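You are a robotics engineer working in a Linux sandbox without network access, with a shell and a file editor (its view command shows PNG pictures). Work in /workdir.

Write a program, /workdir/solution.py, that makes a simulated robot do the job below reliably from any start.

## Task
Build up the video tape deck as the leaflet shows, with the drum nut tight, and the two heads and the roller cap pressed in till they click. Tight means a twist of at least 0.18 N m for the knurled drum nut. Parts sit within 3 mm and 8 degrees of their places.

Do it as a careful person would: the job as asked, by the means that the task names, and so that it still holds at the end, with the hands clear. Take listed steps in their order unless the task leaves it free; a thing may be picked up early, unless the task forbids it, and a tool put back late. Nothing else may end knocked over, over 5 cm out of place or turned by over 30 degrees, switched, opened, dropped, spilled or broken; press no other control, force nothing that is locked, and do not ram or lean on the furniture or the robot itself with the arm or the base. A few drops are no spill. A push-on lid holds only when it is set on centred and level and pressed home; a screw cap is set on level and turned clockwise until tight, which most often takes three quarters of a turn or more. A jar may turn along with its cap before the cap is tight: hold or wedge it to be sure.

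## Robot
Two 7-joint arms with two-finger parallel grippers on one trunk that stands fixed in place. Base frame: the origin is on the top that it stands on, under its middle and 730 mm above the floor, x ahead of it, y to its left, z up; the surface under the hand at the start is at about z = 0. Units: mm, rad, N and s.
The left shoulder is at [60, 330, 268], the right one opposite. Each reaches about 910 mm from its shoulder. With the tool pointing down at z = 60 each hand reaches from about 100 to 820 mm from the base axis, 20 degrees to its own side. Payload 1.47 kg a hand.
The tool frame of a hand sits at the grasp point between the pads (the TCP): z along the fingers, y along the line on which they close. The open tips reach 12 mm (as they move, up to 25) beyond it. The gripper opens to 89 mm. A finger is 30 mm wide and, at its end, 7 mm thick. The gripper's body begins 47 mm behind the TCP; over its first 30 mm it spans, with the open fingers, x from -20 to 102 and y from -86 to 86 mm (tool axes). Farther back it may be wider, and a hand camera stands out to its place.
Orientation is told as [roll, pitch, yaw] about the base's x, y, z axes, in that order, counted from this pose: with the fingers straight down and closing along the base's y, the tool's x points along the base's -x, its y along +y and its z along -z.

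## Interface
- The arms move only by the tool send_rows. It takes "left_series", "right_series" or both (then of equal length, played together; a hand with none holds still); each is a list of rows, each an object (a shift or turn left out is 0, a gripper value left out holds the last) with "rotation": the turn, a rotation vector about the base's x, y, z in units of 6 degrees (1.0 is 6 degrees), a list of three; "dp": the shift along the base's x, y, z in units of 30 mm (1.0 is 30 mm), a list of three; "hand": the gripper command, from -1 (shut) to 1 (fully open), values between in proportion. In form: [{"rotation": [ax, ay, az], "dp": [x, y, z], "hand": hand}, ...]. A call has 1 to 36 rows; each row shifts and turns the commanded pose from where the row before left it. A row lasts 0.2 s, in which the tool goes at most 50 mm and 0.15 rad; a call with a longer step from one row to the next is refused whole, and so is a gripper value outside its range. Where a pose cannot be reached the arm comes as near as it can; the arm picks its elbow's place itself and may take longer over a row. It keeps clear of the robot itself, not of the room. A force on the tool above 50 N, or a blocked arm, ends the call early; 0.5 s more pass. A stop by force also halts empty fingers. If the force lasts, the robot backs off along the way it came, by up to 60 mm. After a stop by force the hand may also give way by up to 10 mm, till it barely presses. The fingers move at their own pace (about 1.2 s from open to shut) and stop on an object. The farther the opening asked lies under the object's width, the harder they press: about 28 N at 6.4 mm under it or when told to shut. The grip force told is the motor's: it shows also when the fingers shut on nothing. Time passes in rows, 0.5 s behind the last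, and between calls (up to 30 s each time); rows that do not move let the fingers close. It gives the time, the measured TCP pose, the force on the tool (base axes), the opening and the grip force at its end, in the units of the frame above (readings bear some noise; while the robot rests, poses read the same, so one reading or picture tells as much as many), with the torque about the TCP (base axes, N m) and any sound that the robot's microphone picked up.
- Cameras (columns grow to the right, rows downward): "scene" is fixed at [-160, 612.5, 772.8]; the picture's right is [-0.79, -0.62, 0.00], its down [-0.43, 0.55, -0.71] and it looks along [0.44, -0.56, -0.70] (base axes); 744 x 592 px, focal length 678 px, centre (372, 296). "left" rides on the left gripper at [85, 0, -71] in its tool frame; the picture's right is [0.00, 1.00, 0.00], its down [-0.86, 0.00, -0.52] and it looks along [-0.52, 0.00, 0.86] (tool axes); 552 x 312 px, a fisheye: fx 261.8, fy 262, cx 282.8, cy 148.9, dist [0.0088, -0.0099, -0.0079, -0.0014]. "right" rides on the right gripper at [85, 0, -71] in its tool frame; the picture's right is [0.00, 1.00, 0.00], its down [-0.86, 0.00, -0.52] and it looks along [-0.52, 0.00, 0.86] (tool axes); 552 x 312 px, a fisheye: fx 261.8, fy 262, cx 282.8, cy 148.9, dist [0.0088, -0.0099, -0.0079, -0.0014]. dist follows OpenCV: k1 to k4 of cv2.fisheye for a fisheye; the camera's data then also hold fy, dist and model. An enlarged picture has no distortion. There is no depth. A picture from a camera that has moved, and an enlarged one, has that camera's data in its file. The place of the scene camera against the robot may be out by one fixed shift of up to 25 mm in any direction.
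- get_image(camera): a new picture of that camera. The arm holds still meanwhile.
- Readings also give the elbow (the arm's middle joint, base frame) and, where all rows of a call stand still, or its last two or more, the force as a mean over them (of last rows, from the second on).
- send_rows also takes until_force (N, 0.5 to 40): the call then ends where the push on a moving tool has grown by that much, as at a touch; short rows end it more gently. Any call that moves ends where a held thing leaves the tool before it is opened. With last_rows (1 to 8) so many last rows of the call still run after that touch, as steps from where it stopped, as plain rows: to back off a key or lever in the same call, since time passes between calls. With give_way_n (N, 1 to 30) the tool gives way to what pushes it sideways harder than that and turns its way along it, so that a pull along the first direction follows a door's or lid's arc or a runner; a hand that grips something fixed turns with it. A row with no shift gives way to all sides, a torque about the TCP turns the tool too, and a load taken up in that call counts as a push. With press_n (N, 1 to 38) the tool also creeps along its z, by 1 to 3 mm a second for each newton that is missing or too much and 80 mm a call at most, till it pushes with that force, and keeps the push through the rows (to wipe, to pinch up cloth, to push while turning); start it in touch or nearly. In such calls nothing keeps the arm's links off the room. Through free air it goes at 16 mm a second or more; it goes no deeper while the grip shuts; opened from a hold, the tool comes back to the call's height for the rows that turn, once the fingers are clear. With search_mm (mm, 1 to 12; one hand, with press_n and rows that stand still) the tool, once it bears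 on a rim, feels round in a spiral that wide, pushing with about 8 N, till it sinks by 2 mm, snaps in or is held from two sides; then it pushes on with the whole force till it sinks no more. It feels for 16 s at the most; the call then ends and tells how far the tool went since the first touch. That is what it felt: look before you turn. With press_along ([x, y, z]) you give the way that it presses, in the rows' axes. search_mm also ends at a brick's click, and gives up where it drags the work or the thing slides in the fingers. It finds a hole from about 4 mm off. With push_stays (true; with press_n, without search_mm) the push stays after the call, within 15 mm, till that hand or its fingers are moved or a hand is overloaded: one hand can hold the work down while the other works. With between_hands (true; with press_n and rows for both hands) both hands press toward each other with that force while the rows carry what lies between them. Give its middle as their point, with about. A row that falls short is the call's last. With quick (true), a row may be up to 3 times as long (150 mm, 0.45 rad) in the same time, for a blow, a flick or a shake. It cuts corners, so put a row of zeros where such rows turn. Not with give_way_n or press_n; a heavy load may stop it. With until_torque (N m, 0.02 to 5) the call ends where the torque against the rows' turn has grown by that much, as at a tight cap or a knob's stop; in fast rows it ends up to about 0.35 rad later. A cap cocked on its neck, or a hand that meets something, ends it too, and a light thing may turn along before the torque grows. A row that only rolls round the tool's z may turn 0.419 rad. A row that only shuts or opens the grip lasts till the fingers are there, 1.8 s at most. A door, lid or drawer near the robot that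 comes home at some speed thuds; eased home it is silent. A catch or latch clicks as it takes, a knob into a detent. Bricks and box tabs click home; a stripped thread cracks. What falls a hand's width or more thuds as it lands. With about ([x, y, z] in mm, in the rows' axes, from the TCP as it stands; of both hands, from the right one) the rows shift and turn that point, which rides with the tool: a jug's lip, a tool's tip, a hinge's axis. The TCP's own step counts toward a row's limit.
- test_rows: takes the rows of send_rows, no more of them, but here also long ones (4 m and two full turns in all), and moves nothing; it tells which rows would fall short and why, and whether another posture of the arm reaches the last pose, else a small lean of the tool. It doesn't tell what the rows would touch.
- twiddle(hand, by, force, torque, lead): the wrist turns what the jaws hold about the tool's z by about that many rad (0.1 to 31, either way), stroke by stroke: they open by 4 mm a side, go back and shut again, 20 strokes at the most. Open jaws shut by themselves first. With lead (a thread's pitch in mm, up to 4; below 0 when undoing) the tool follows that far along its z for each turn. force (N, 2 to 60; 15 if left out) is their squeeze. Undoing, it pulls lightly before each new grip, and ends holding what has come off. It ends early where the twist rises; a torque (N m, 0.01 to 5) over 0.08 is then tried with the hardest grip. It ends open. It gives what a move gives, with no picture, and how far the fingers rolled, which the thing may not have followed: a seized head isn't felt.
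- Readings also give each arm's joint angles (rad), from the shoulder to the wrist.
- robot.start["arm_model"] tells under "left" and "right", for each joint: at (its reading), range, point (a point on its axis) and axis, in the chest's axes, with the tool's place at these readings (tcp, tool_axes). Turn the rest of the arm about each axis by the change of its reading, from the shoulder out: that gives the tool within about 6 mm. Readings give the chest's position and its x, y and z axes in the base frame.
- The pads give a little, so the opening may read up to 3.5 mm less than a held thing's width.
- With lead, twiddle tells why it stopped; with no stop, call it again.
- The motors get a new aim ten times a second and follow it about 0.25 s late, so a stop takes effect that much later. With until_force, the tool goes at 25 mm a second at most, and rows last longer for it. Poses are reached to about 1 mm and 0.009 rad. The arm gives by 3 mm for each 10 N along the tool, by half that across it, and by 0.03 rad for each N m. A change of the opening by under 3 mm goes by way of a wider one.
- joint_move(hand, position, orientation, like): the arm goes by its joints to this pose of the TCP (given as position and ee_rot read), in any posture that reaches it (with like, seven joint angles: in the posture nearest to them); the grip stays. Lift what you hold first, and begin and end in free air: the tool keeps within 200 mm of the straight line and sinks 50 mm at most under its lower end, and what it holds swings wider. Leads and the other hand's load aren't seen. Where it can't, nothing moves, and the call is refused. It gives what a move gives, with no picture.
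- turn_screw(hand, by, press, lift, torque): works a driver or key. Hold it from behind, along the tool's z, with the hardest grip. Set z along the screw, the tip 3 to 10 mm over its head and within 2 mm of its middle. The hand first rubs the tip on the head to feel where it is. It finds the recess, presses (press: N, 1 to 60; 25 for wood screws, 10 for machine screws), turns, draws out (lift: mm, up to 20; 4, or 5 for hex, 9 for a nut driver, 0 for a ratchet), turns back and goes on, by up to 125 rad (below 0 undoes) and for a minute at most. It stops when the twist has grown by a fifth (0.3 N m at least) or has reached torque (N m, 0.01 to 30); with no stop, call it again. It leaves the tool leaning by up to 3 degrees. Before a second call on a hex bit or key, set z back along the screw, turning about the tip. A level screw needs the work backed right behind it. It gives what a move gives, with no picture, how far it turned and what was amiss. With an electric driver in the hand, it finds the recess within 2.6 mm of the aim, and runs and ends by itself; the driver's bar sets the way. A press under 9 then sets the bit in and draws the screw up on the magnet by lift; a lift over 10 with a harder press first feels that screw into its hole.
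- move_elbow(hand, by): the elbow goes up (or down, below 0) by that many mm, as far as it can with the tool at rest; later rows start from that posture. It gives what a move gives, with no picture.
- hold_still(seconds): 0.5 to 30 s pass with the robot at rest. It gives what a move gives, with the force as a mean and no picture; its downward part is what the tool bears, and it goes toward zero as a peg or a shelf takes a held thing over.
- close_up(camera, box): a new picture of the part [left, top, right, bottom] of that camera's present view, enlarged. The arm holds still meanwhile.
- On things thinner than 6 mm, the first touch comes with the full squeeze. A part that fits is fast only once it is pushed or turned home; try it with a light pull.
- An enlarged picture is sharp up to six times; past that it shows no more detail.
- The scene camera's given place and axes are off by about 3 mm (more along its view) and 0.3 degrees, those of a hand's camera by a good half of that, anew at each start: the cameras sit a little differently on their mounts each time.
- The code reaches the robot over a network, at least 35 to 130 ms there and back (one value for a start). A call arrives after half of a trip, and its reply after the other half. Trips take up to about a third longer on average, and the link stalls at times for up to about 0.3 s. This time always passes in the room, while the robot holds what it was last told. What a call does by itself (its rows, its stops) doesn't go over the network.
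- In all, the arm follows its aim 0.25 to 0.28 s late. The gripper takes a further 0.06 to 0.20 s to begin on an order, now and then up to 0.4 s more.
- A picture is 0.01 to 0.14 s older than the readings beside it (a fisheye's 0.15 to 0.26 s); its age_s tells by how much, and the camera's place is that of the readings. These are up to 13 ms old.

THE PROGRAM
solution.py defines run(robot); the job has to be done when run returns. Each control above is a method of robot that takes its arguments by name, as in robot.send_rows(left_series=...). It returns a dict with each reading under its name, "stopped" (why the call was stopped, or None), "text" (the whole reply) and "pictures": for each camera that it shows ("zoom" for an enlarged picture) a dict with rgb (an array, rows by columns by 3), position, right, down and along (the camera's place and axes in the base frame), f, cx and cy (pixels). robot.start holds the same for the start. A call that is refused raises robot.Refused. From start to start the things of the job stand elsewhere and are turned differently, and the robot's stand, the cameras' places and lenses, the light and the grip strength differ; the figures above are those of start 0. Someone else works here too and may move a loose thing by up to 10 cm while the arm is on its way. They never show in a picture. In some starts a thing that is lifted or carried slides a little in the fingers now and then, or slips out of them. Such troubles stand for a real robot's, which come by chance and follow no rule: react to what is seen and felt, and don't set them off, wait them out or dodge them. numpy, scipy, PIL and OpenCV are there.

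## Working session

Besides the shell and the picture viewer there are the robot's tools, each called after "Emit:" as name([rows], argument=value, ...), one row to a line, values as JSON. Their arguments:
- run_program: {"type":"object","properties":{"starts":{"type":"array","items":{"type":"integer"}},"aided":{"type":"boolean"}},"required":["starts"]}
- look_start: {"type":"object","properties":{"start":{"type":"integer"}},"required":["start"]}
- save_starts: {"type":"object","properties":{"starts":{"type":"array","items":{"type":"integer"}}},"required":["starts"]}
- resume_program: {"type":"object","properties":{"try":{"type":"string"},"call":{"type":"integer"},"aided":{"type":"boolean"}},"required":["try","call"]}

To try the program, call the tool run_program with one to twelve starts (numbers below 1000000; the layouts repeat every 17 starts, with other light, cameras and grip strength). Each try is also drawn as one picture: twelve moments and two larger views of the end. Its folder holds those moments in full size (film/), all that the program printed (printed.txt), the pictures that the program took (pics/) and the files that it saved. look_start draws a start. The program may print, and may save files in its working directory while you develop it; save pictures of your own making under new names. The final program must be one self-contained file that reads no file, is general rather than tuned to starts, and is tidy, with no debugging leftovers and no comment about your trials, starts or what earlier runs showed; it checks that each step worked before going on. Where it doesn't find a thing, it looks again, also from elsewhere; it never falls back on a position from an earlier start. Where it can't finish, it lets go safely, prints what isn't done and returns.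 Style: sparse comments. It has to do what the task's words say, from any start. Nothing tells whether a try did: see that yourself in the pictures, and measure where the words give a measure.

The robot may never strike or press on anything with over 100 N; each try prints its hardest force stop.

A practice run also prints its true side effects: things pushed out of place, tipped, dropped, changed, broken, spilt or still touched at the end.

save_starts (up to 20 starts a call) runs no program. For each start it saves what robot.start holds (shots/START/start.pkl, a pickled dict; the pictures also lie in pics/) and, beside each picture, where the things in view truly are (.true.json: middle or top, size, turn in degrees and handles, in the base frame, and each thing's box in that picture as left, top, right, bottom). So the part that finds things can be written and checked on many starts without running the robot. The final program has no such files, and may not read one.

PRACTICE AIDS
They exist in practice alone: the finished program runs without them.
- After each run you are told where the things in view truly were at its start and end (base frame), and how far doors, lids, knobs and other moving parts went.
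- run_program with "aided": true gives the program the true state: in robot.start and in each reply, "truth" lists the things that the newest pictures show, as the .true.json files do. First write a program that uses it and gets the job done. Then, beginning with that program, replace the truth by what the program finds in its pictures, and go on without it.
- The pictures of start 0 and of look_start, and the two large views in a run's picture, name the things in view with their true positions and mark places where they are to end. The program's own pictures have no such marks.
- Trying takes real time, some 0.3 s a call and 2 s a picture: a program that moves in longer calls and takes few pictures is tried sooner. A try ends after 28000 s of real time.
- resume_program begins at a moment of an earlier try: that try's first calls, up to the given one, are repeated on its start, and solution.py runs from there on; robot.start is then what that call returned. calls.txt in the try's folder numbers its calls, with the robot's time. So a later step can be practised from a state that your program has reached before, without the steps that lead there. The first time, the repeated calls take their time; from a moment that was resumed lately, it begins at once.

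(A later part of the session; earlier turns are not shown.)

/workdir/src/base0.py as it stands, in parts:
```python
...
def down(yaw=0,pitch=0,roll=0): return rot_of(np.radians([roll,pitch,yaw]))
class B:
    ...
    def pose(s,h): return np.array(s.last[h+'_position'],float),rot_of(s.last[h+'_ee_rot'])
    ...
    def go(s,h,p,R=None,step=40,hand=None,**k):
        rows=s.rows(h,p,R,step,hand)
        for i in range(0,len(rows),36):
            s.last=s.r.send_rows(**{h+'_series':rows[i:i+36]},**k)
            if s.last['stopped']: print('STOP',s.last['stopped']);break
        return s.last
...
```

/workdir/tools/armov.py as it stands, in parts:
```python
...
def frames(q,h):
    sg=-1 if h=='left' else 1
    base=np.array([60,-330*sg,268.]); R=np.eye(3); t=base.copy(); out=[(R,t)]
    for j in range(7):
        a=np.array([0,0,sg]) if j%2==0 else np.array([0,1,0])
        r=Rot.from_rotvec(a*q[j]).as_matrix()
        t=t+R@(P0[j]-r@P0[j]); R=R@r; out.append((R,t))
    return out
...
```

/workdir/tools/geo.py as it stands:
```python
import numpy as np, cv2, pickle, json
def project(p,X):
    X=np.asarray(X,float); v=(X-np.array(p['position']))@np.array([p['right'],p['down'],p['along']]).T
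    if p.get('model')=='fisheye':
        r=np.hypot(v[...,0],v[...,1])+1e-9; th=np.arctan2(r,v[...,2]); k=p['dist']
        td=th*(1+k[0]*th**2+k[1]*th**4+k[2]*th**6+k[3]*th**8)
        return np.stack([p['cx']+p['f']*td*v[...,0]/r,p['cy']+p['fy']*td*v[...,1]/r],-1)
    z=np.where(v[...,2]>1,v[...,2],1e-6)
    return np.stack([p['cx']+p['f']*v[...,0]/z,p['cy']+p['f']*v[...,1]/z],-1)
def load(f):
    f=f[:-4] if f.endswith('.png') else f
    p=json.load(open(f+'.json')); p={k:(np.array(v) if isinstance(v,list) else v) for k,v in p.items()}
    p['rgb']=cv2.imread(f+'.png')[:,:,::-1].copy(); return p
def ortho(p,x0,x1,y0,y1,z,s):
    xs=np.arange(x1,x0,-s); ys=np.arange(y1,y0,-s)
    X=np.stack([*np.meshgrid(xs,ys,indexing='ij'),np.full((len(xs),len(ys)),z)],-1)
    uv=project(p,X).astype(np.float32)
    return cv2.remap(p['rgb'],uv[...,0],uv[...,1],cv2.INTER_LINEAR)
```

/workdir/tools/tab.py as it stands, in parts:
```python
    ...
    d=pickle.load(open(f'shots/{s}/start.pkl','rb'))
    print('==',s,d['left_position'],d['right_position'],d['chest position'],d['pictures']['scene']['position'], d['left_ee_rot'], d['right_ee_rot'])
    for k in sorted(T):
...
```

View /workdir/out/m.png

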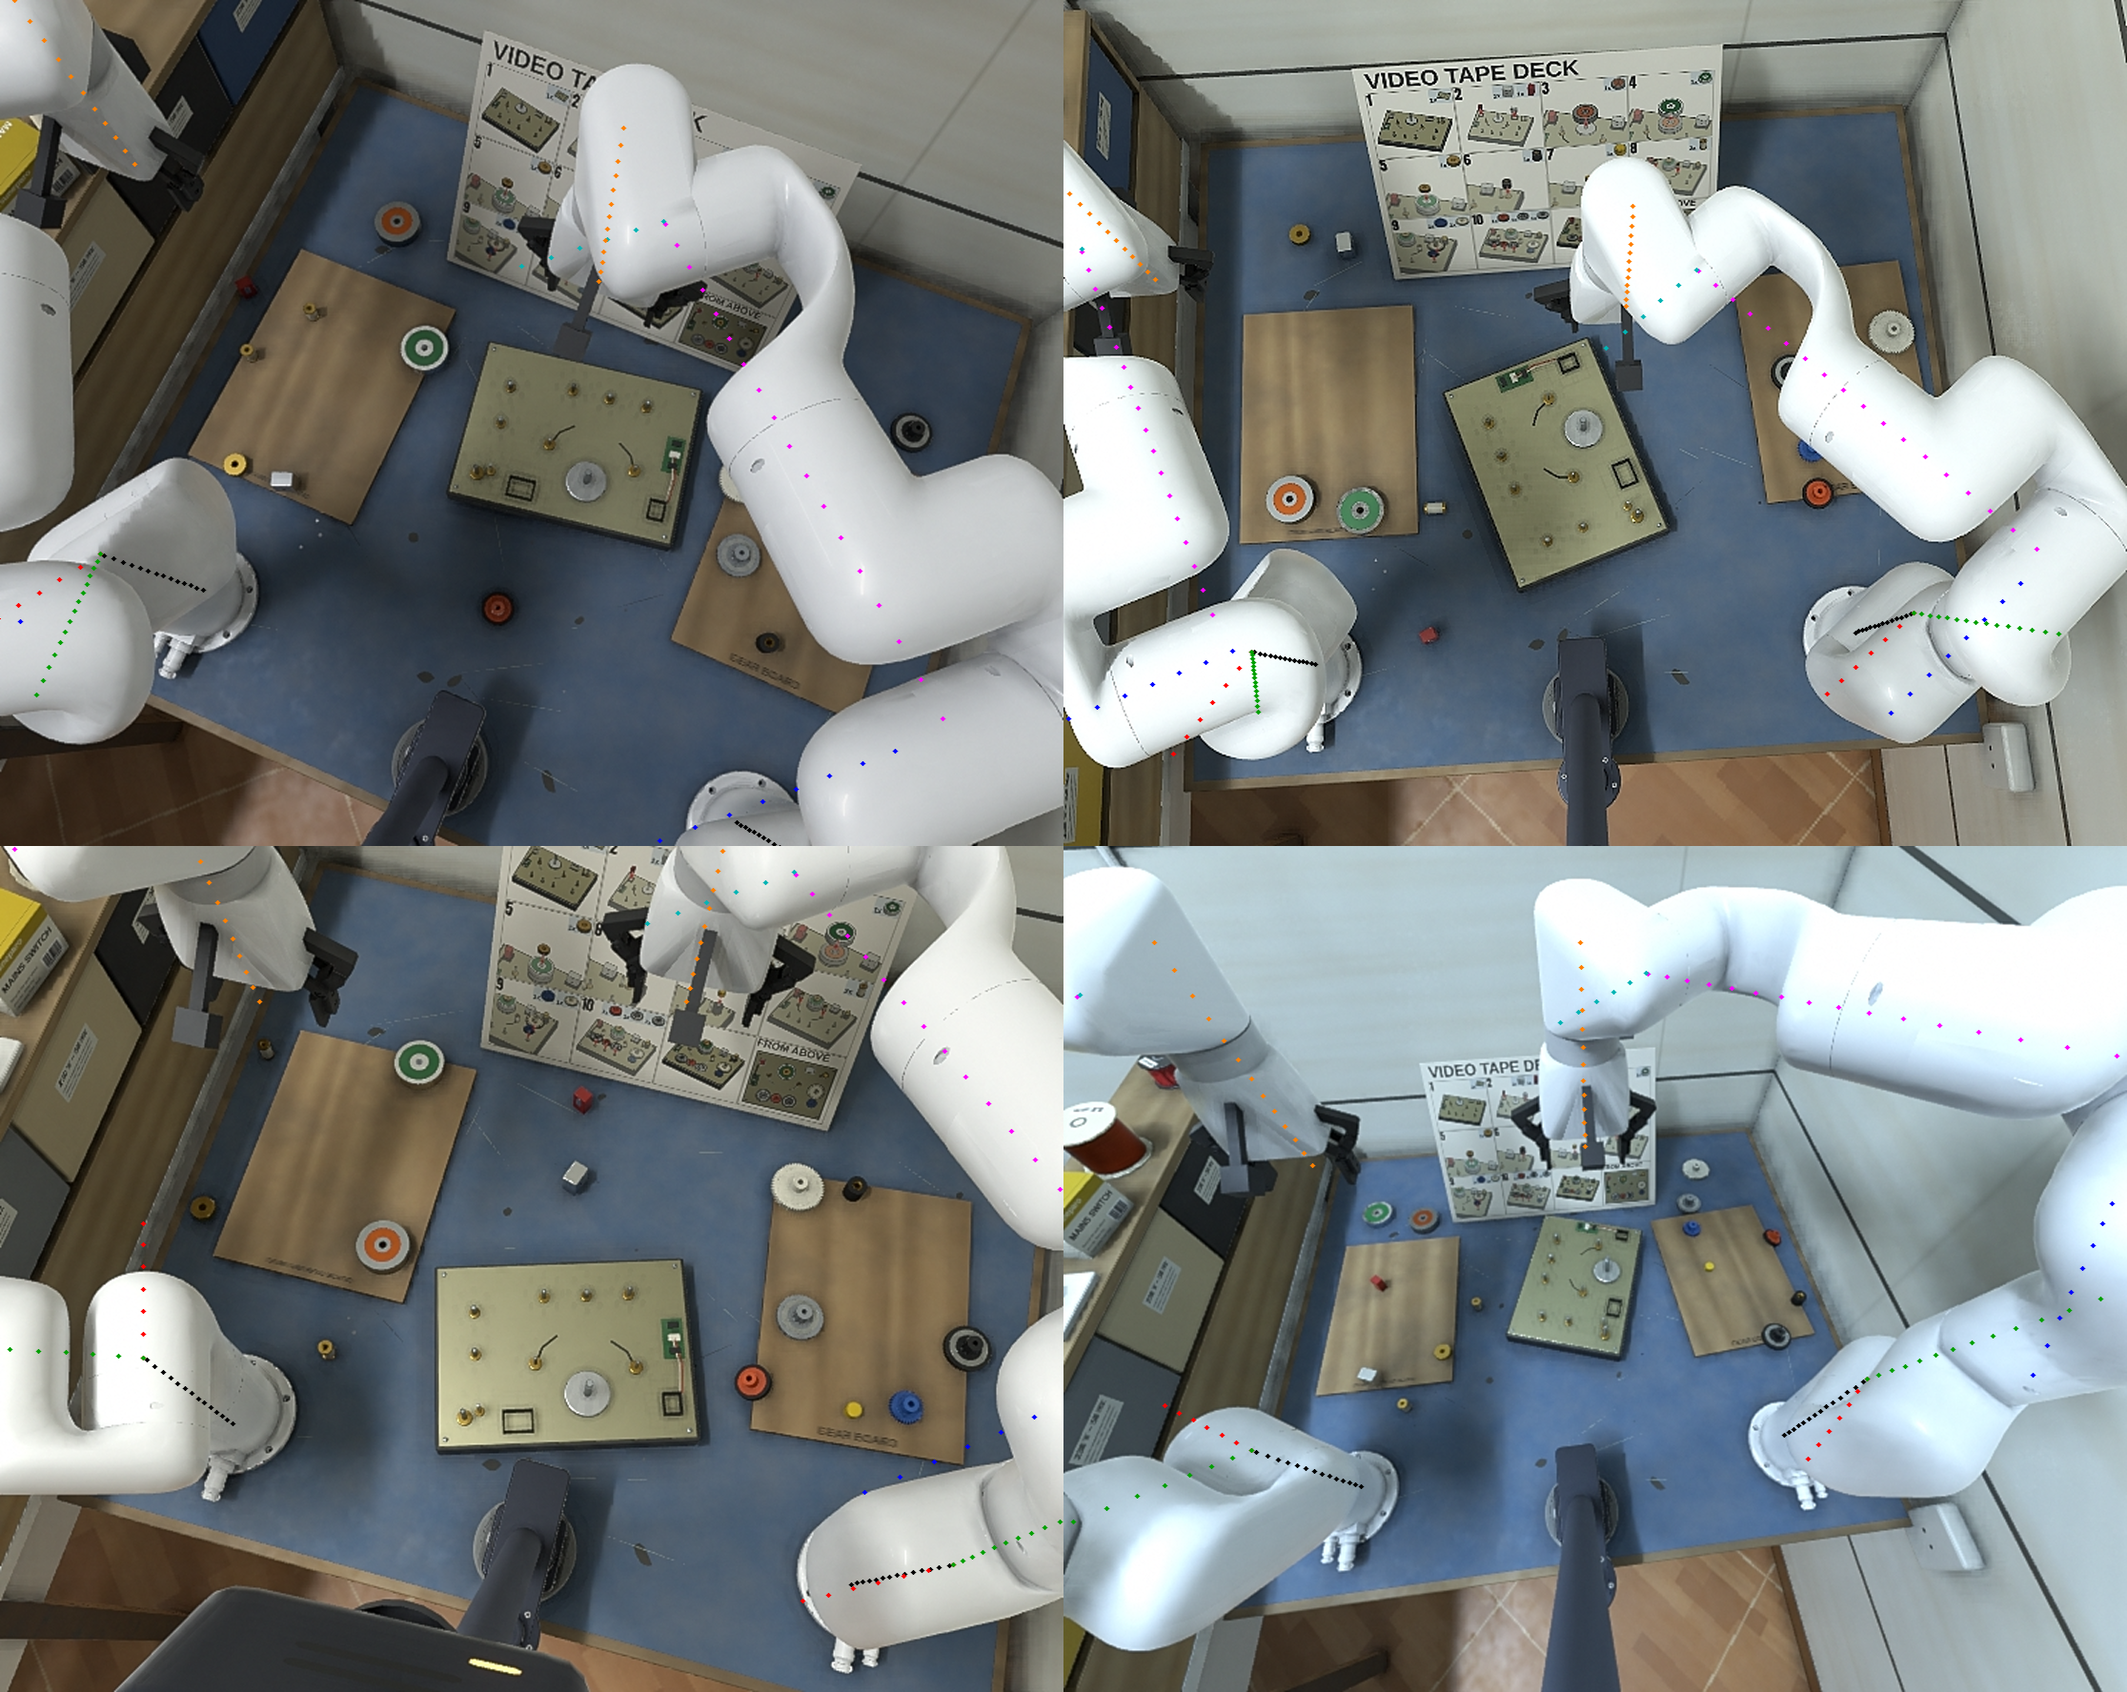

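```bash
cd /workdir; cat > tools/caps.py <<'E'
import sys; sys.path.insert(0,'tools')
from armov import *
CAPS=[(0,(0,0,-268),(0,0,-110),52),
(1,(0,0,-110),(0,-10,0),52),(1,(0,-25,0),(0,40,0),54),
(2,(0,85,0),(0,85,90),52),(2,(0,85,100),(0,0,130),52),(2,(0,0,130),(0,0,190),50),
(3,(0,0,190),(40,0,280),50),(3,(52.5,20,293),(52.5,-50,293),50),
(4,(52.5,-85,293),(-15,-75,350),50),(4,(-15,-75,350),(-25,0,370),50),(4,(-25,0,370),(-25,0,480),50),
(5,(-25,-10,490),(-25,-62,550),36),(5,(-25,-62,550),(-25,-55,635),40),
(6,(-25,-30,635),(-25,20,635),44),(6,(-25,15,635),(-101,0,620),44),(6,(-101,0,610),(-101,0,700),42),
(7,(-101,0,700),(-101,0,800),40)]
def balls(h):
    out=[]
    for l,a,b,r in CAPS:
        a,b=np.array(a,float),np.array(b,float); n=int(np.linalg.norm(b-a)/10)+2
        for t in np.linspace(0,1,n):
            x=a+(b-a)*t; out.append((l,x[0],x[1]*(-1 if h=='left' else 1),x[2],r))
    return out
def outline(p,d,sc=1.5,shift=(0,0,0)):
    im=cv2.resize(p['rgb'],None,fx=sc,fy=sc,interpolation=cv2.INTER_CUBIC)
    H,W=im.shape[:2]; uu,vv=np.meshgrid(np.arange(W)/sc,np.arange(H)/sc)
    D=np.stack([(uu-p['cx'])/p['f'],(vv-p['cy'])/p['f'],np.ones_like(uu)],-1)@np.array([p['right'],p['down'],p['along']]); D/=np.linalg.norm(D,axis=-1,keepdims=True); D=D.astype(np.float32)
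    for h in ['left','right']:
        F=frames(d[h+'_joint angles'],h); m=np.zeros((H,W),np.uint8)
        for l,x,y,z,r in balls(h):
            X=F[l][0]@np.array([x,y,z])+F[l][1]-p['position']-shift; n=np.linalg.norm(X)
            if n<r+5: continue
            m|=(D@(X/n).astype(np.float32)>np.sqrt(1-(r/n)**2))
        cs,_=cv2.findContours(m,cv2.RETR_LIST,cv2.CHAIN_APPROX_NONE); cv2.drawContours(im,cs,-1,(255,0,0),1)
    return im
def scene_shift(s,p):
    T=[t for t in json.load(open(f'shots/{s}/pics/000_scene.true.json'))['things'] if 'box' in t and max(t['size'])<60]
    from scipy.optimize import least_squares
    f=lambda v:np.concatenate([project(p,np.array(t['centre'])-v)-(np.array(t['box'][:2])+t['box'][2:])/2 for t in T])
    return least_squares(f,np.zeros(3)).x
if __name__=='__main__':
    ims=[]
    for s in [2,13,1,9]:
        d=pickle.load(open(f'shots/{s}/start.pkl','rb')); p=d['pictures']['scene']; sh=scene_shift(s,p); print(sh); ims.append(outline(p,d,1.4,sh))
    cv2.imwrite('out/m.png',np.vstack([np.hstack(ims[:2]),np.hstack(ims[2:])])[:,:,::-1])
E
python3 tools/caps.py
```

```text
[ 6.64591173  5.82825377 -0.84223508]
[ 7.60720513 -6.56346086 -1.82170136]
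[ 12.00427055   9.25806892 -11.14304843]
[-6.43480327  9.43335294 -5.33823844]
```

View /workdir/out/m.png

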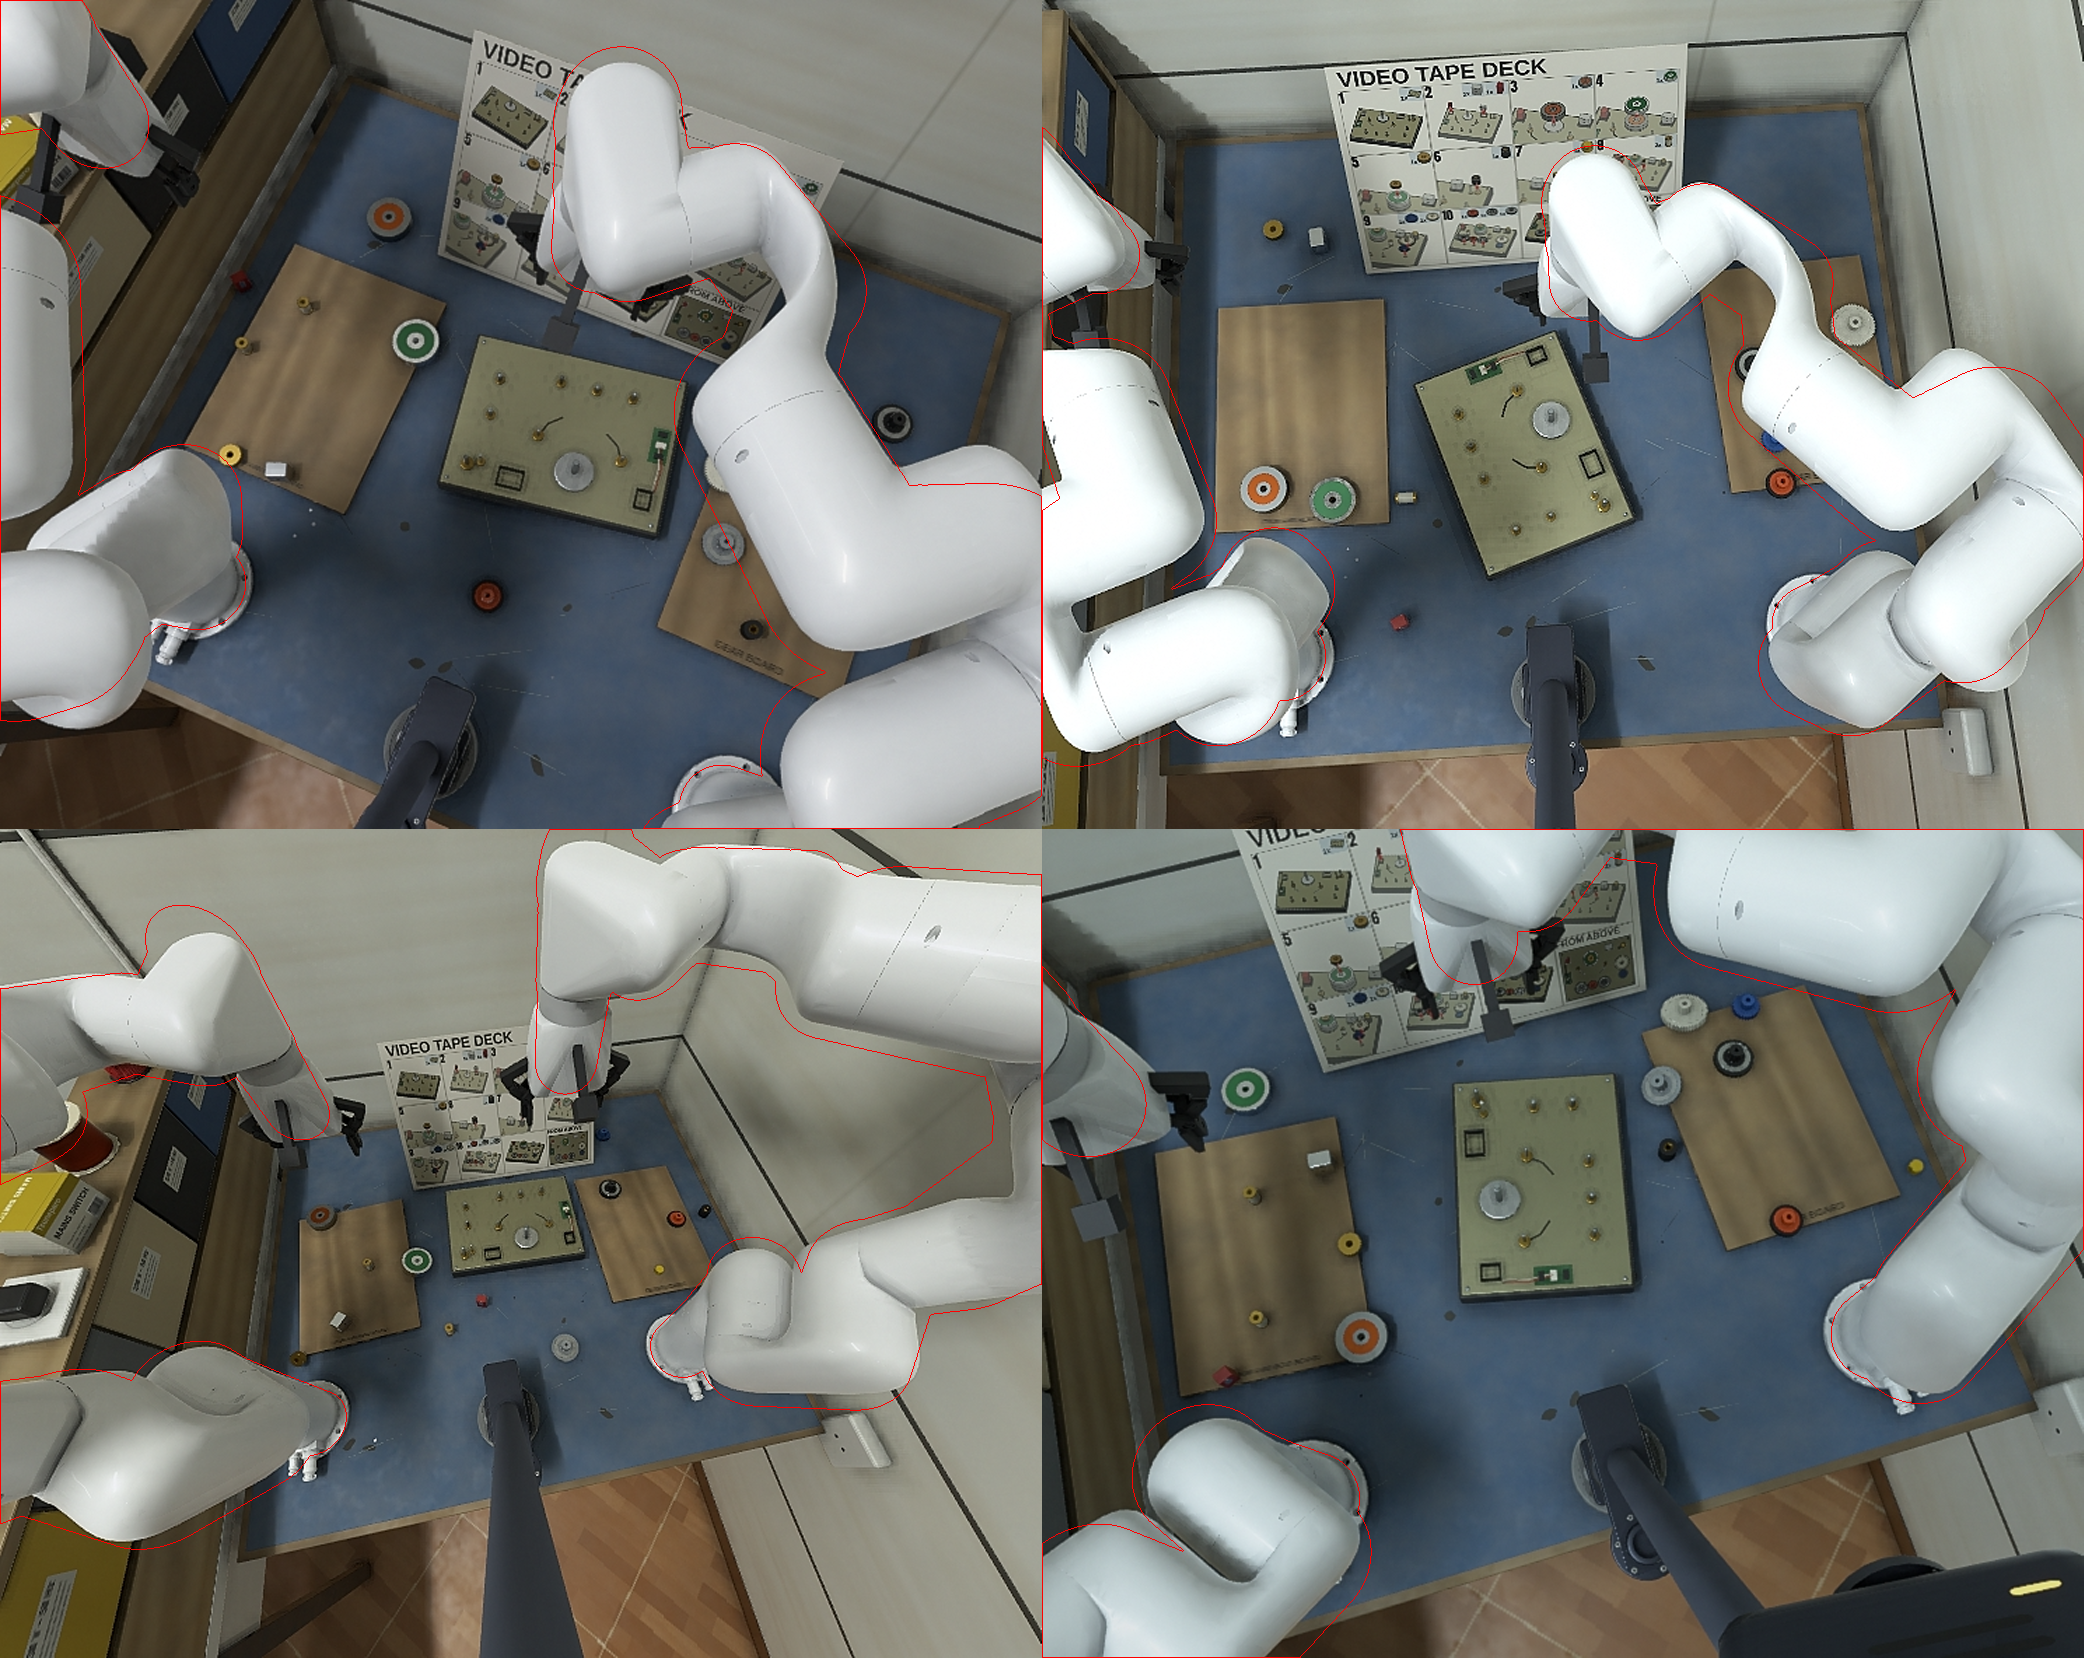

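```bash
cd /workdir; cat > src/kin0.py <<'E'
def rot_y(a):
    c, s, o = np.cos(a), np.sin(a), np.zeros_like(a, float)
    return np.stack([c, o, s, o, o + 1, o, -s, o, c], -1).reshape(np.shape(a) + (3, 3))
def rot_z(a):
    c, s, o = np.cos(a), np.sin(a), np.zeros_like(a, float)
    return np.stack([c, -s, o, s, c, o, o, o, o + 1], -1).reshape(np.shape(a) + (3, 3))
def wrap(a): return (a + np.pi) % (2 * np.pi) - np.pi
UPPER, FORE, WRIST = np.array([52.5, 0, 293]), np.array([-77.5, 0, 342.5]), np.array([-76, 0, 246.8])
FLIP = np.diag([-1., -1, 1])
class Kin:
    def __init__(self, side, start):
        m = start['arm_model'][side]
        self.side = side
        self.shoulder = np.array(m['point'][0]) + start['chest position']
        self.sign = np.array([m['axis'][0][2], 1.] * 4)[:7].round()
        self.low, self.high = np.array(m['range']).T
    def frames(self, q):
        q = np.atleast_2d(q) * self.sign
        R = [rot_z(q[:, 0])]
        for j in range(1, 7):
            R.append(R[-1] @ (rot_y if j % 2 else rot_z)(q[:, j]))
        s = np.tile(self.shoulder, (len(q), 1))
        e = s + R[2] @ UPPER
        w = e + R[3] @ FORE
        R[6] = R[6] @ FLIP
        return R, [s, s, s, e, w, w, w + R[5] @ WRIST]
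    def tool(self, q):
        R, t = self.frames(q)
        return t[6], R[6]
    def solve(self, p, R, steps=90):
        roll = np.linspace(-3, 3, steps)
        index = np.repeat(np.arange(len(p)), steps)
        q7 = np.tile(roll, len(p))
        R6 = (R @ FLIP)[index] @ rot_z(-q7)
        d = p[index] - R6 @ WRIST - self.shoulder
        a, b = np.linalg.norm(UPPER), np.linalg.norm(FORE)
        c = ((d * d).sum(1) - a * a - b * b) / (2 * a * b)
        q4 = np.arctan2(UPPER[0], UPPER[2]) - np.arctan2(FORE[0], FORE[2]) + np.arccos(c.clip(-1, 1))
        v4 = rot_y(-q4) @ UPPER + FORE
        v6 = np.einsum('nji,nj->ni', R6, d)
        k = v4[:, 2] / np.hypot(v6[:, 0], v6[:, 2])
        ok = (abs(c) < 1) & (abs(k) < 1)
        found = []
        for s6 in (1, -1):
            q6 = wrap(s6 * np.arccos(k.clip(-1, 1)) - np.arctan2(v6[:, 0], v6[:, 2]))
            u = np.einsum('nij,nj->ni', rot_y(q6), v6)
            q5 = wrap(np.arctan2(0, v4[:, 0]) - np.arctan2(u[:, 1], u[:, 0]))
            M = R6 @ rot_y(-q6) @ rot_z(-q5) @ rot_y(-q4)
            for s in (1, -1):
                q = np.stack([np.arctan2(s * M[:, 1, 2], s * M[:, 0, 2]), s * np.arccos(M[:, 2, 2].clip(-1, 1)),
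                              np.arctan2(s * M[:, 2, 1], -s * M[:, 2, 0]), q4, q5, q6, q7], 1) * self.sign
                keep = ok & ((q > self.low + .05) & (q < self.high - .05)).all(1)
                found.append((q[keep], index[keep]))
        return np.concatenate([f[0] for f in found]), np.concatenate([f[1] for f in found])
    def jacobian(self, q):
        R, t = self.frames(q)
        axes = np.stack([R[j][:, :, 1 if j % 2 else 2] * self.sign[j] for j in range(7)], 1)
        arms = t[6][:, None] - np.stack(t, 1)
        return np.concatenate([np.cross(axes, arms) / 1000, axes], 2).transpose(0, 2, 1)
    def follow(self, q, p, R, steps=8):
        q = np.atleast_2d(q).copy()
        p0, R0 = self.tool(q)
        turn = Rot.from_matrix(R @ R0.transpose(0, 2, 1)).as_rotvec()
        for t in list(np.arange(1, steps + 1) / steps) + [1, 1]:
            pn, Rn = self.tool(q)
            goal = Rot.from_rotvec(turn * t).as_matrix() @ R0
            e = np.c_[(p0 + (p - p0) * t - pn) / 1000, Rot.from_matrix(goal @ Rn.transpose(0, 2, 1)).as_rotvec()]
            J = self.jacobian(q)
            q += (J.transpose(0, 2, 1) @ np.linalg.solve(J @ J.transpose(0, 2, 1) + 1e-5 * np.eye(6), e[..., None]))[..., 0]
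        return q
def euler_of(R): return Rot.from_matrix(R@R0).as_euler('xyz')
E
cat src/base0.py src/kin0.py > solution.py; cat >> solution.py <<'E'
np.set_printoptions(precision=3,suppress=True,linewidth=200)
def run(robot):
    b=B(robot); K={h:Kin(h,robot.start) for h in ('left','right')}
    def q(h): return np.array(b.last[h+'_joint angles'])
    def lin(h,p,R=None,**k):
        q0=q(h); t0=b.last['time']; R=b.pose(h)[1] if R is None else R
        b.go(h,p,R,**k); pr=K[h].follow(q0,np.array(p,float),R,20)[0]
        print('lin',h,p,'dt %.1f'%(b.last['time']-t0),'err',b.pose(h)[0]-p,'fk',K[h].tool(q(h))[0][0]-b.pose(h)[0],'\n  got ',q(h),'\n  pred',pr,'elb',b.last[h+'_elbow'],K[h].frames(pr)[1][3][0])
    def jm(h,p,R,ey):
        Q,_=K[h].solve(np.array([p],float),R[None],300); E=K[h].frames(Q)[1][3]
        c=abs(E[:,1]-ey)+.3*abs(E[:,2]-600)+10*np.linalg.norm(Q-q(h),axis=1); Q=Q[c.argmin()]; t0=b.last['time']
        try:
            b.last=robot.joint_move(hand=h,position=list(map(float,p)),orientation=euler_of(R).tolist(),like=Q.tolist())
            print('jm',h,p,'dt %.1f'%(b.last['time']-t0),b.last['stopped'],'err',b.pose(h)[0]-p,'\n  got ',q(h),'\n  want',Q,b.last[h+'_elbow'],E[c.argmin()]); print('   ',b.last['text'].split('chest axes')[1][50:])
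        except robot.Refused as e: print('refused',h,p,Q,E[c.argmin()],e)
    lin('right',[400,-150,200]); lin('right',[300,-50,150]); lin('right',[300,-50,150],down(60)); lin('right',[250,-200,150],down(0))
    jm('right',[350,-400,200],down(0),-200)
    lin('right',[350,-400,80]); lin('right',[350,-400,200]); lin('right',[250,-380,200])
    jm('right',[350,-300,200],down(0),-480)
    jm('right',[350,-150,200],down(0),-300)
    jm('left',[350,330,200],down(0),300)
    lin('left',[350,330,80]); lin('left',[350,330,200]);lin('left',[200,150,200]); lin('left',[200,150,80]); lin('left',[200,150,200])
    jm('left',[350,330,200],down(170),330)
    jm('left',[350,330,200],down(-60),330)
    print(robot.test_rows(left_series=[{'dp':[-9,0,0]}])['text'])
    print(robot.test_rows(left_series=[{'dp':[0,0,-3]}])['text'])
E
cat > /tmp/a.py <<'E'
import sys; sys.path.insert(0,'tools')
from caps import *
F=frames([0.36, -0.461, -0.087, 2.236, -0.04, 1.365, -2.852],'right')
print(sorted([((F[l][0]@np.array([x,y,z])+F[l][1])[1]-r,l) for l,x,y,z,r in balls('right')])[:3])
E
python3 /tmp/a.py
```

```text
[(np.float64(-495.2639359112884), 4), (np.float64(-492.27016663149567), 4), (np.float64(-489.276397351703), 4)]
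```

Emit:
run_program(starts=[11])

```text
start 11: the program ran to its end; ended at 35 s after 20 calls; force stops 0; side effects: none; picture: runs/004_start11/film.png
truly, at the start (base frame, mm): video tape deck middle [260.0, -13.0, 42.0], turned -12.0 degrees; large white gear middle [435.0, -212.0, 19.0], turned 67.0 degrees; small blue gear middle [178.0, -293.0, 19.0], turned -156.0 degrees; grey reel table middle [273.0, -361.0, 22.0], turned 91.0 degrees; black reel table middle [176.0, -209.0, 22.0], turned 83.0 degrees; orange clutch wheel middle [344.0, -391.0, 19.0], turned 150.0 degrees; dull lower drum middle [273.0, 184.0, 16.0], turned -133.0 degrees; green-topped head drum middle [370.0, 207.0, 17.0], turned 67.0 degrees; white guide roller middle [517.0, 379.0, 13.0], turned -4.0 degrees; white guide roller middle [478.0, 21.0, 13.0], turned -157.0 degrees; rubber pinch roller middle [161.0, -351.0, 20.0], turned -75.0 degrees; knurled drum nut middle [431.0, 382.0, 16.0], turned -88.0 degrees; red erase head middle [161.0, 205.0, 9.0], turned 80.0 degrees; silver sound head middle [457.0, 275.0, 24.0], turned -86.0 degrees; yellow roller cap middle [432.0, -314.0, 15.0], turned -174.0 degrees; tape deck leaflet middle [610.0, 7.0, 133.0], turned -90.0 degrees
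truly, at the end (base frame, mm): video tape deck middle [260.0, -13.0, 42.0], turned -12.0 degrees; large white gear middle [435.0, -212.0, 19.0], turned 67.0 degrees; small blue gear middle [178.0, -293.0, 19.0], turned -156.0 degrees; grey reel table middle [273.0, -361.0, 22.0], turned 91.0 degrees; black reel table middle [176.0, -209.0, 22.0], turned 83.0 degrees; orange clutch wheel middle [344.0, -391.0, 19.0], turned 150.0 degrees; dull lower drum middle [273.0, 184.0, 16.0], turned -133.0 degrees; green-topped head drum middle [370.0, 207.0, 17.0], turned 67.0 degrees; white guide roller middle [517.0, 379.0, 13.0], turned -4.0 degrees; white guide roller middle [478.0, 21.0, 13.0], turned -157.0 degrees; rubber pinch roller middle [161.0, -351.0, 20.0], turned -75.0 degrees; knurled drum nut middle [431.0, 382.0, 16.0], turned -88.0 degrees; red erase head middle [161.0, 205.0, 9.0], turned 80.0 degrees; silver sound head middle [457.0, 275.0, 24.0], turned -86.0 degrees; yellow roller cap middle [432.0, -314.0, 15.0], turned -174.0 degrees; drum and head board middle [333.0, 305.0, 5.0], turned -87.0 degrees
 base, trunk or arm so far: 75 N
stops so far: 7
stopped (right hand): the arm was blocked (forearm on something outside); the commanded pose is now the measured one
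jm left [350, 330, 200] dt 4.3 None err [ 0.3  0.2 -0.2] 
  got  [ 1.841  0.187 -1.972  2.199 -2.939 -1.025 -0.244] 
  want [ 1.981  0.138 -2.072  2.197 -2.999 -1.016 -0.171] [97.9, 285.2, 556.8] [ 96.254 297.484 561.88 ]
    001, 1.0]]
hardest press of base, trunk or arm so far: 75 N
stops so far: 7
lin left [350, 330, 80] dt 1.2 err [-1.5  0.7  0.5] fk [-0.054 -0.165  0.189] 
  got  [ 1.068  0.337 -1.251  2.372 -2.653 -0.723 -0.548] 
  pred [ 2.145 -0.293 -1.987  2.362 -3.564 -0.701  0.469] elb [157.1, 255.1, 538.4] [157.45  391.997 542.616]
lin left [350, 330, 200] dt 1.2 err [ 1.   0.1 -0.9] fk [0.004 0.296 0.119] 
  got  [ 1.627  0.353 -1.876  2.217 -2.756 -1.063 -0.463] 
  pred [ 1.71   0.266 -1.895  2.205 -2.852 -1.044 -0.348] elb [104.5, 241.1, 547.4] [101.079 262.9   555.309]
lin left [200, 150, 200] dt 2.0 err [-0.5 -0.1  1. ] fk [0.142 0.167 0.091] 
  got  [ 2.419  0.956 -2.155  2.505 -2.377 -1.367 -0.194] 
  pred [ 2.418  0.951 -2.153  2.507 -2.375 -1.362 -0.195] elb [-81.5, 150.3, 464.0] [-76.977 150.366 461.899]
lin left [200, 150, 80] dt 1.4 err [ 0.8 -0.6  0.7] fk [ 0.02  -0.036  0.101] 
  got  [ 2.311  0.862 -1.805  2.693 -2.112 -1.035 -0.318] 
  pred [ 2.322  0.866 -1.809  2.7   -2.109 -1.03  -0.317] elb [-47.7, 137.1, 466.4] [-49.293 137.996 467.577]
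lin left [200, 150, 200] dt 1.2 err [ 0.6  0.5 -1.1] fk [-0.211 -0.434  0.195] 
  got  [ 2.416  0.949 -2.152  2.51  -2.372 -1.36  -0.199] 
  pred [ 2.414  0.95  -2.15   2.506 -2.375 -1.365 -0.197] elb [-77.8, 148.2, 463.2] [-75.969 149.836 462.118]
jm left [350, 330, 200] dt 4.8 None err [-0.5  0.5  0.3] 
  got  [ 0.01  -0.613 -0.01   2.667 -0.007  1.087 -0.169] 
  want [ 0.008 -0.612 -0.007  2.668 -0.004  1.085 -0.171] [-67.3, 335.7, 539.4] [-65.045 331.3   538.232]
    01, 0.0002, 1.0]]
hardest press of base, trunk or arm so far: 75 N
stops so far: 7
jm left [350, 330, 200] dt 3.3 None err [-0.3 -0.2 -0.5] 
  got  [-0.037 -0.613  0.031  2.67   0.023  1.082  2.079] 
  want [ 0.005 -0.612 -0.004  2.668 -0.003  1.085  2.097] [-62.2, 324.3, 538.8] [-65.045 330.851 538.234]
    001, 1.0]]
hardest press of base, trunk or arm so far: 75 N
stops so far: 7
left hand would fall short: row 1 (row 1: the arm would meet the robot's body; short by 123.0 mm and 0.0 rad; no clear posture reaches the last pose from here)
every row is in reach
```

```bash
cd /workdir; cat runs/004*/printed.txt
```

```text
lin right [400, -150, 200] dt 1.4 err [ 0.8  0.3 -0.4] fk [0.288 0.475 0.631] 
  got  [ 0.545 -0.248 -0.054  2.384 -0.017  1.005 -2.641] 
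  pred [ 0.542 -0.252 -0.052  2.388 -0.015  1.005 -2.642] elb [44.7, -341.9, 559.7] [  42.514 -343.848  565.018]
lin right [300, -50, 150] dt 1.6 err [-1.4 -1.2  0.5] fk [-0.26  -0.049 -0.522] 
  got  [ 0.696 -0.237  0.166  2.527  0.051  0.852 -2.318] 
  pred [ 0.696 -0.23   0.165  2.52   0.05   0.852 -2.318] elb [40.1, -333.0, 566.1] [  42.125 -333.867  565.292]
lin right [300, -50, 150] dt 2.2 err [ 1.3  1.3 -0.6] fk [ 0.096 -0.305 -0.001] 
  got  [ 1.77  -0.349 -0.89   2.506 -0.347  0.892 -3.056] 
  pred [ 0.814 -0.229  0.048  2.523  0.015  0.847 -3.338] elb [116.3, -390.7, 555.0] [  47.724 -339.515  565.453]
STOP stopped in row 3 (right hand): the arm was blocked (forearm on something outside); the commanded pose is now the measured one
lin right [250, -200, 150] dt 1.0 err [ 46.6 140.2  -1. ] fk [0.172 0.059 0.413] 
  got  [ 1.717 -0.389 -0.846  2.541 -0.375  0.902 -2.962] 
  pred [ 1.13  -0.935 -0.541  2.911 -0.475  1.136 -2.142] elb [110.8, -399.7, 551.4] [  -4.584 -530.522  478.436]
jm right [350, -400, 200] dt 3.1 stopped (right hand): the arm was blocked; the commanded pose is now the measured one err [ 47.8  48.5 -27.2] 
  got  [ 1.234  0.49  -1.758  2.281 -2.321 -1.035 -1.199] 
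  want [ 1.175  0.636 -1.854  2.227 -2.484 -1.203 -1.013] [149.0, -227.6, 529.7] [ 169.246 -199.607  512.56 ]
    0]]
hardest press of base, trunk or arm so far: 33 N
stops so far: 2
stopped (right hand): the arm was blocked; the commanded pose is now the measured one
STOP stopped in row 2 (right hand): the arm was blocked; the commanded pose is now the measured one
lin right [350, -400, 80] dt 1.0 err [46.  48.2 77.2] fk [ 0.145 -0.046 -0.184] 
  got  [ 1.211  0.468 -1.714  2.313 -2.314 -0.979 -1.25 ] 
  pred [ 0.83   0.336 -1.471  2.519 -2.257 -0.728 -1.552] elb [153.0, -231.5, 532.6] [ 167.308 -290.311  543.078]
STOP stopped in row 2 (right hand): the arm was blocked (hand on something outside); the commanded pose is now the measured one
lin right [350, -400, 200] dt 0.9 err [ 42.6  48.6 -41.3] fk [0.166 0.024 0.243] 
  got  [ 1.232  0.464 -1.735  2.318 -2.325 -0.983 -1.255] 
  pred [ 1.323  0.46  -2.046  2.342 -2.432 -1.097 -1.365] elb [151.7, -227.4, 534.0] [ 132.071 -236.247  541.422]
STOP stopped in row 3 (right hand): the arm was blocked; the commanded pose is now the measured one
lin right [250, -380, 200] dt 1.0 err [122.2  27.4 -36.6] fk [ 0.179 -0.596  0.089] 
  got  [ 1.361  0.473 -1.885  2.382 -2.346 -0.988 -1.283] 
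  pred [ 1.6    0.694 -2.527  2.657 -2.499 -1.193 -1.582] elb [133.4, -225.6, 537.5] [  85.888 -174.801  520.903]
jm right [350, -300, 200] dt 2.5 stopped (right hand): the arm was blocked (forearm on something outside); the commanded pose is now the measured one err [191.7 -21.9 -44.6] 
  got  [ 1.147 -0.101 -1.302  2.519 -1.374  0.017 -1.881] 
  want [ 0.84  -0.763 -0.648  2.641 -0.466  1.193 -2.619] [103.2, -365.5, 559.6] [ -31.164 -479.51   508.834]
    04, 0.0006, 1.0]]
hardest press of base, trunk or arm so far: 75 N
stops so far: 6
stopped (right hand): the arm was blocked (forearm on something outside); the commanded pose is now the measured one
jm right [350, -150, 200] dt 1.0 stopped (right hand): the arm was blocked (forearm on something outside); the commanded pose is now the measured one err [ 192.2 -174.1  -45.4] 
  got  [ 1.147 -0.103 -1.295  2.517 -1.363  0.038 -1.888] 
  want [-0.031 -0.477  0.54   2.515  0.274  1.06  -2.819] [103.2, -365.5, 559.6] [ -33.448 -300.118  549.167]
    02, 0.0004, 1.0]]
hardest press of base, trunk or arm so far: 75 N
stops so far: 7
stopped (right hand): the arm was blocked (forearm on something outside); the commanded pose is now the measured one
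jm left [350, 330, 200] dt 4.3 None err [ 0.3  0.2 -0.2] 
  got  [ 1.841  0.187 -1.972  2.199 -2.939 -1.025 -0.244] 
  want [ 1.981  0.138 -2.072  2.197 -2.999 -1.016 -0.171] [97.9, 285.2, 556.8] [ 96.254 297.484 561.88 ]
    001, 1.0]]
hardest press of base, trunk or arm so far: 75 N
stops so far: 7
lin left [350, 330, 80] dt 1.2 err [-1.5  0.7  0.5] fk [-0.054 -0.165  0.189] 
  got  [ 1.068  0.337 -1.251  2.372 -2.653 -0.723 -0.548] 
  pred [ 2.145 -0.293 -1.987  2.362 -3.564 -0.701  0.469] elb [157.1, 255.1, 538.4] [157.45  391.997 542.616]
lin left [350, 330, 200] dt 1.2 err [ 1.   0.1 -0.9] fk [0.004 0.296 0.119] 
  got  [ 1.627  0.353 -1.876  2.217 -2.756 -1.063 -0.463] 
  pred [ 1.71   0.266 -1.895  2.205 -2.852 -1.044 -0.348] elb [104.5, 241.1, 547.4] [101.079 262.9   555.309]
lin left [200, 150, 200] dt 2.0 err [-0.5 -0.1  1. ] fk [0.142 0.167 0.091] 
  got  [ 2.419  0.956 -2.155  2.505 -2.377 -1.367 -0.194] 
  pred [ 2.418  0.951 -2.153  2.507 -2.375 -1.362 -0.195] elb [-81.5, 150.3, 464.0] [-76.977 150.366 461.899]
lin left [200, 150, 80] dt 1.4 err [ 0.8 -0.6  0.7] fk [ 0.02  -0.036  0.101] 
  got  [ 2.311  0.862 -1.805  2.693 -2.112 -1.035 -0.318] 
  pred [ 2.322  0.866 -1.809  2.7   -2.109 -1.03  -0.317] elb [-47.7, 137.1, 466.4] [-49.293 137.996 467.577]
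lin left [200, 150, 200] dt 1.2 err [ 0.6  0.5 -1.1] fk [-0.211 -0.434  0.195] 
  got  [ 2.416  0.949 -2.152  2.51  -2.372 -1.36  -0.199] 
  pred [ 2.414  0.95  -2.15   2.506 -2.375 -1.365 -0.197] elb [-77.8, 148.2, 463.2] [-75.969 149.836 462.118]
jm left [350, 330, 200] dt 4.8 None err [-0.5  0.5  0.3] 
  got  [ 0.01  -0.613 -0.01   2.667 -0.007  1.087 -0.169] 
  want [ 0.008 -0.612 -0.007  2.668 -0.004  1.085 -0.171] [-67.3, 335.7, 539.4] [-65.045 331.3   538.232]
    01, 0.0002, 1.0]]
hardest press of base, trunk or arm so far: 75 N
stops so far: 7
jm left [350, 330, 200] dt 3.3 None err [-0.3 -0.2 -0.5] 
  got  [-0.037 -0.613  0.031  2.67   0.023  1.082  2.079] 
  want [ 0.005 -0.612 -0.004  2.668 -0.003  1.085  2.097] [-62.2, 324.3, 538.8] [-65.045 330.851 538.234]
    001, 1.0]]
hardest press of base, trunk or arm so far: 75 N
stops so far: 7
left hand would fall short: row 1 (row 1: the arm would meet the robot's body; short by 123.0 mm and 0.0 rad; no clear posture reaches the last pose from here)
every row is in reach
```

```bash
cd /workdir; cat > /tmp/a.py <<'E'
import sys; sys.path.insert(0,'tools')
from caps import *
def box(im,p,lo,hi,sc,col,sh):
    import itertools
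    C=np.array(list(itertools.product(*zip(lo,hi))),float)
    for i in range(8):
        for j in range(i):
            if (C[i]!=C[j]).sum()==1:
                X=np.linspace(C[i],C[j],60)-sh; X=X[(X-p['position'])@p['along']>50]
                if len(X)>1: cv2.polylines(im,[(project(p,X)*sc).astype(np.int32)],False,col,1,cv2.LINE_AA)
ims=[]
for s in [13,3,0,6]:
    d=pickle.load(open(f'shots/{s}/start.pkl','rb')); p=d['pictures']['scene']; sh=scene_shift(s,p); sc=1.4
    im=cv2.resize(p['rgb'],None,fx=sc,fy=sc,interpolation=cv2.INTER_CUBIC)
    box(im,p,(-80,-500,-1),(770,500,0),sc,(255,0,0),sh)
    box(im,p,(-80,510,0),(770,800,315),sc,(0,255,0),sh)
    box(im,p,(-80,-501,0),(770,-500,300),sc,(255,0,255),sh)
    box(im,p,(-60,-30,0),(85,30,90),sc,(255,255,0),sh)
    box(im,p,(-20,-20,90),(20,20,700),sc,(0,255,255),sh)
    ims.append(im)
cv2.imwrite('out/m.png',np.vstack([np.hstack(ims[:2]),np.hstack(ims[2:])])[:,:,::-1])
E
python3 /tmp/a.py
```

```text
(no output)
```

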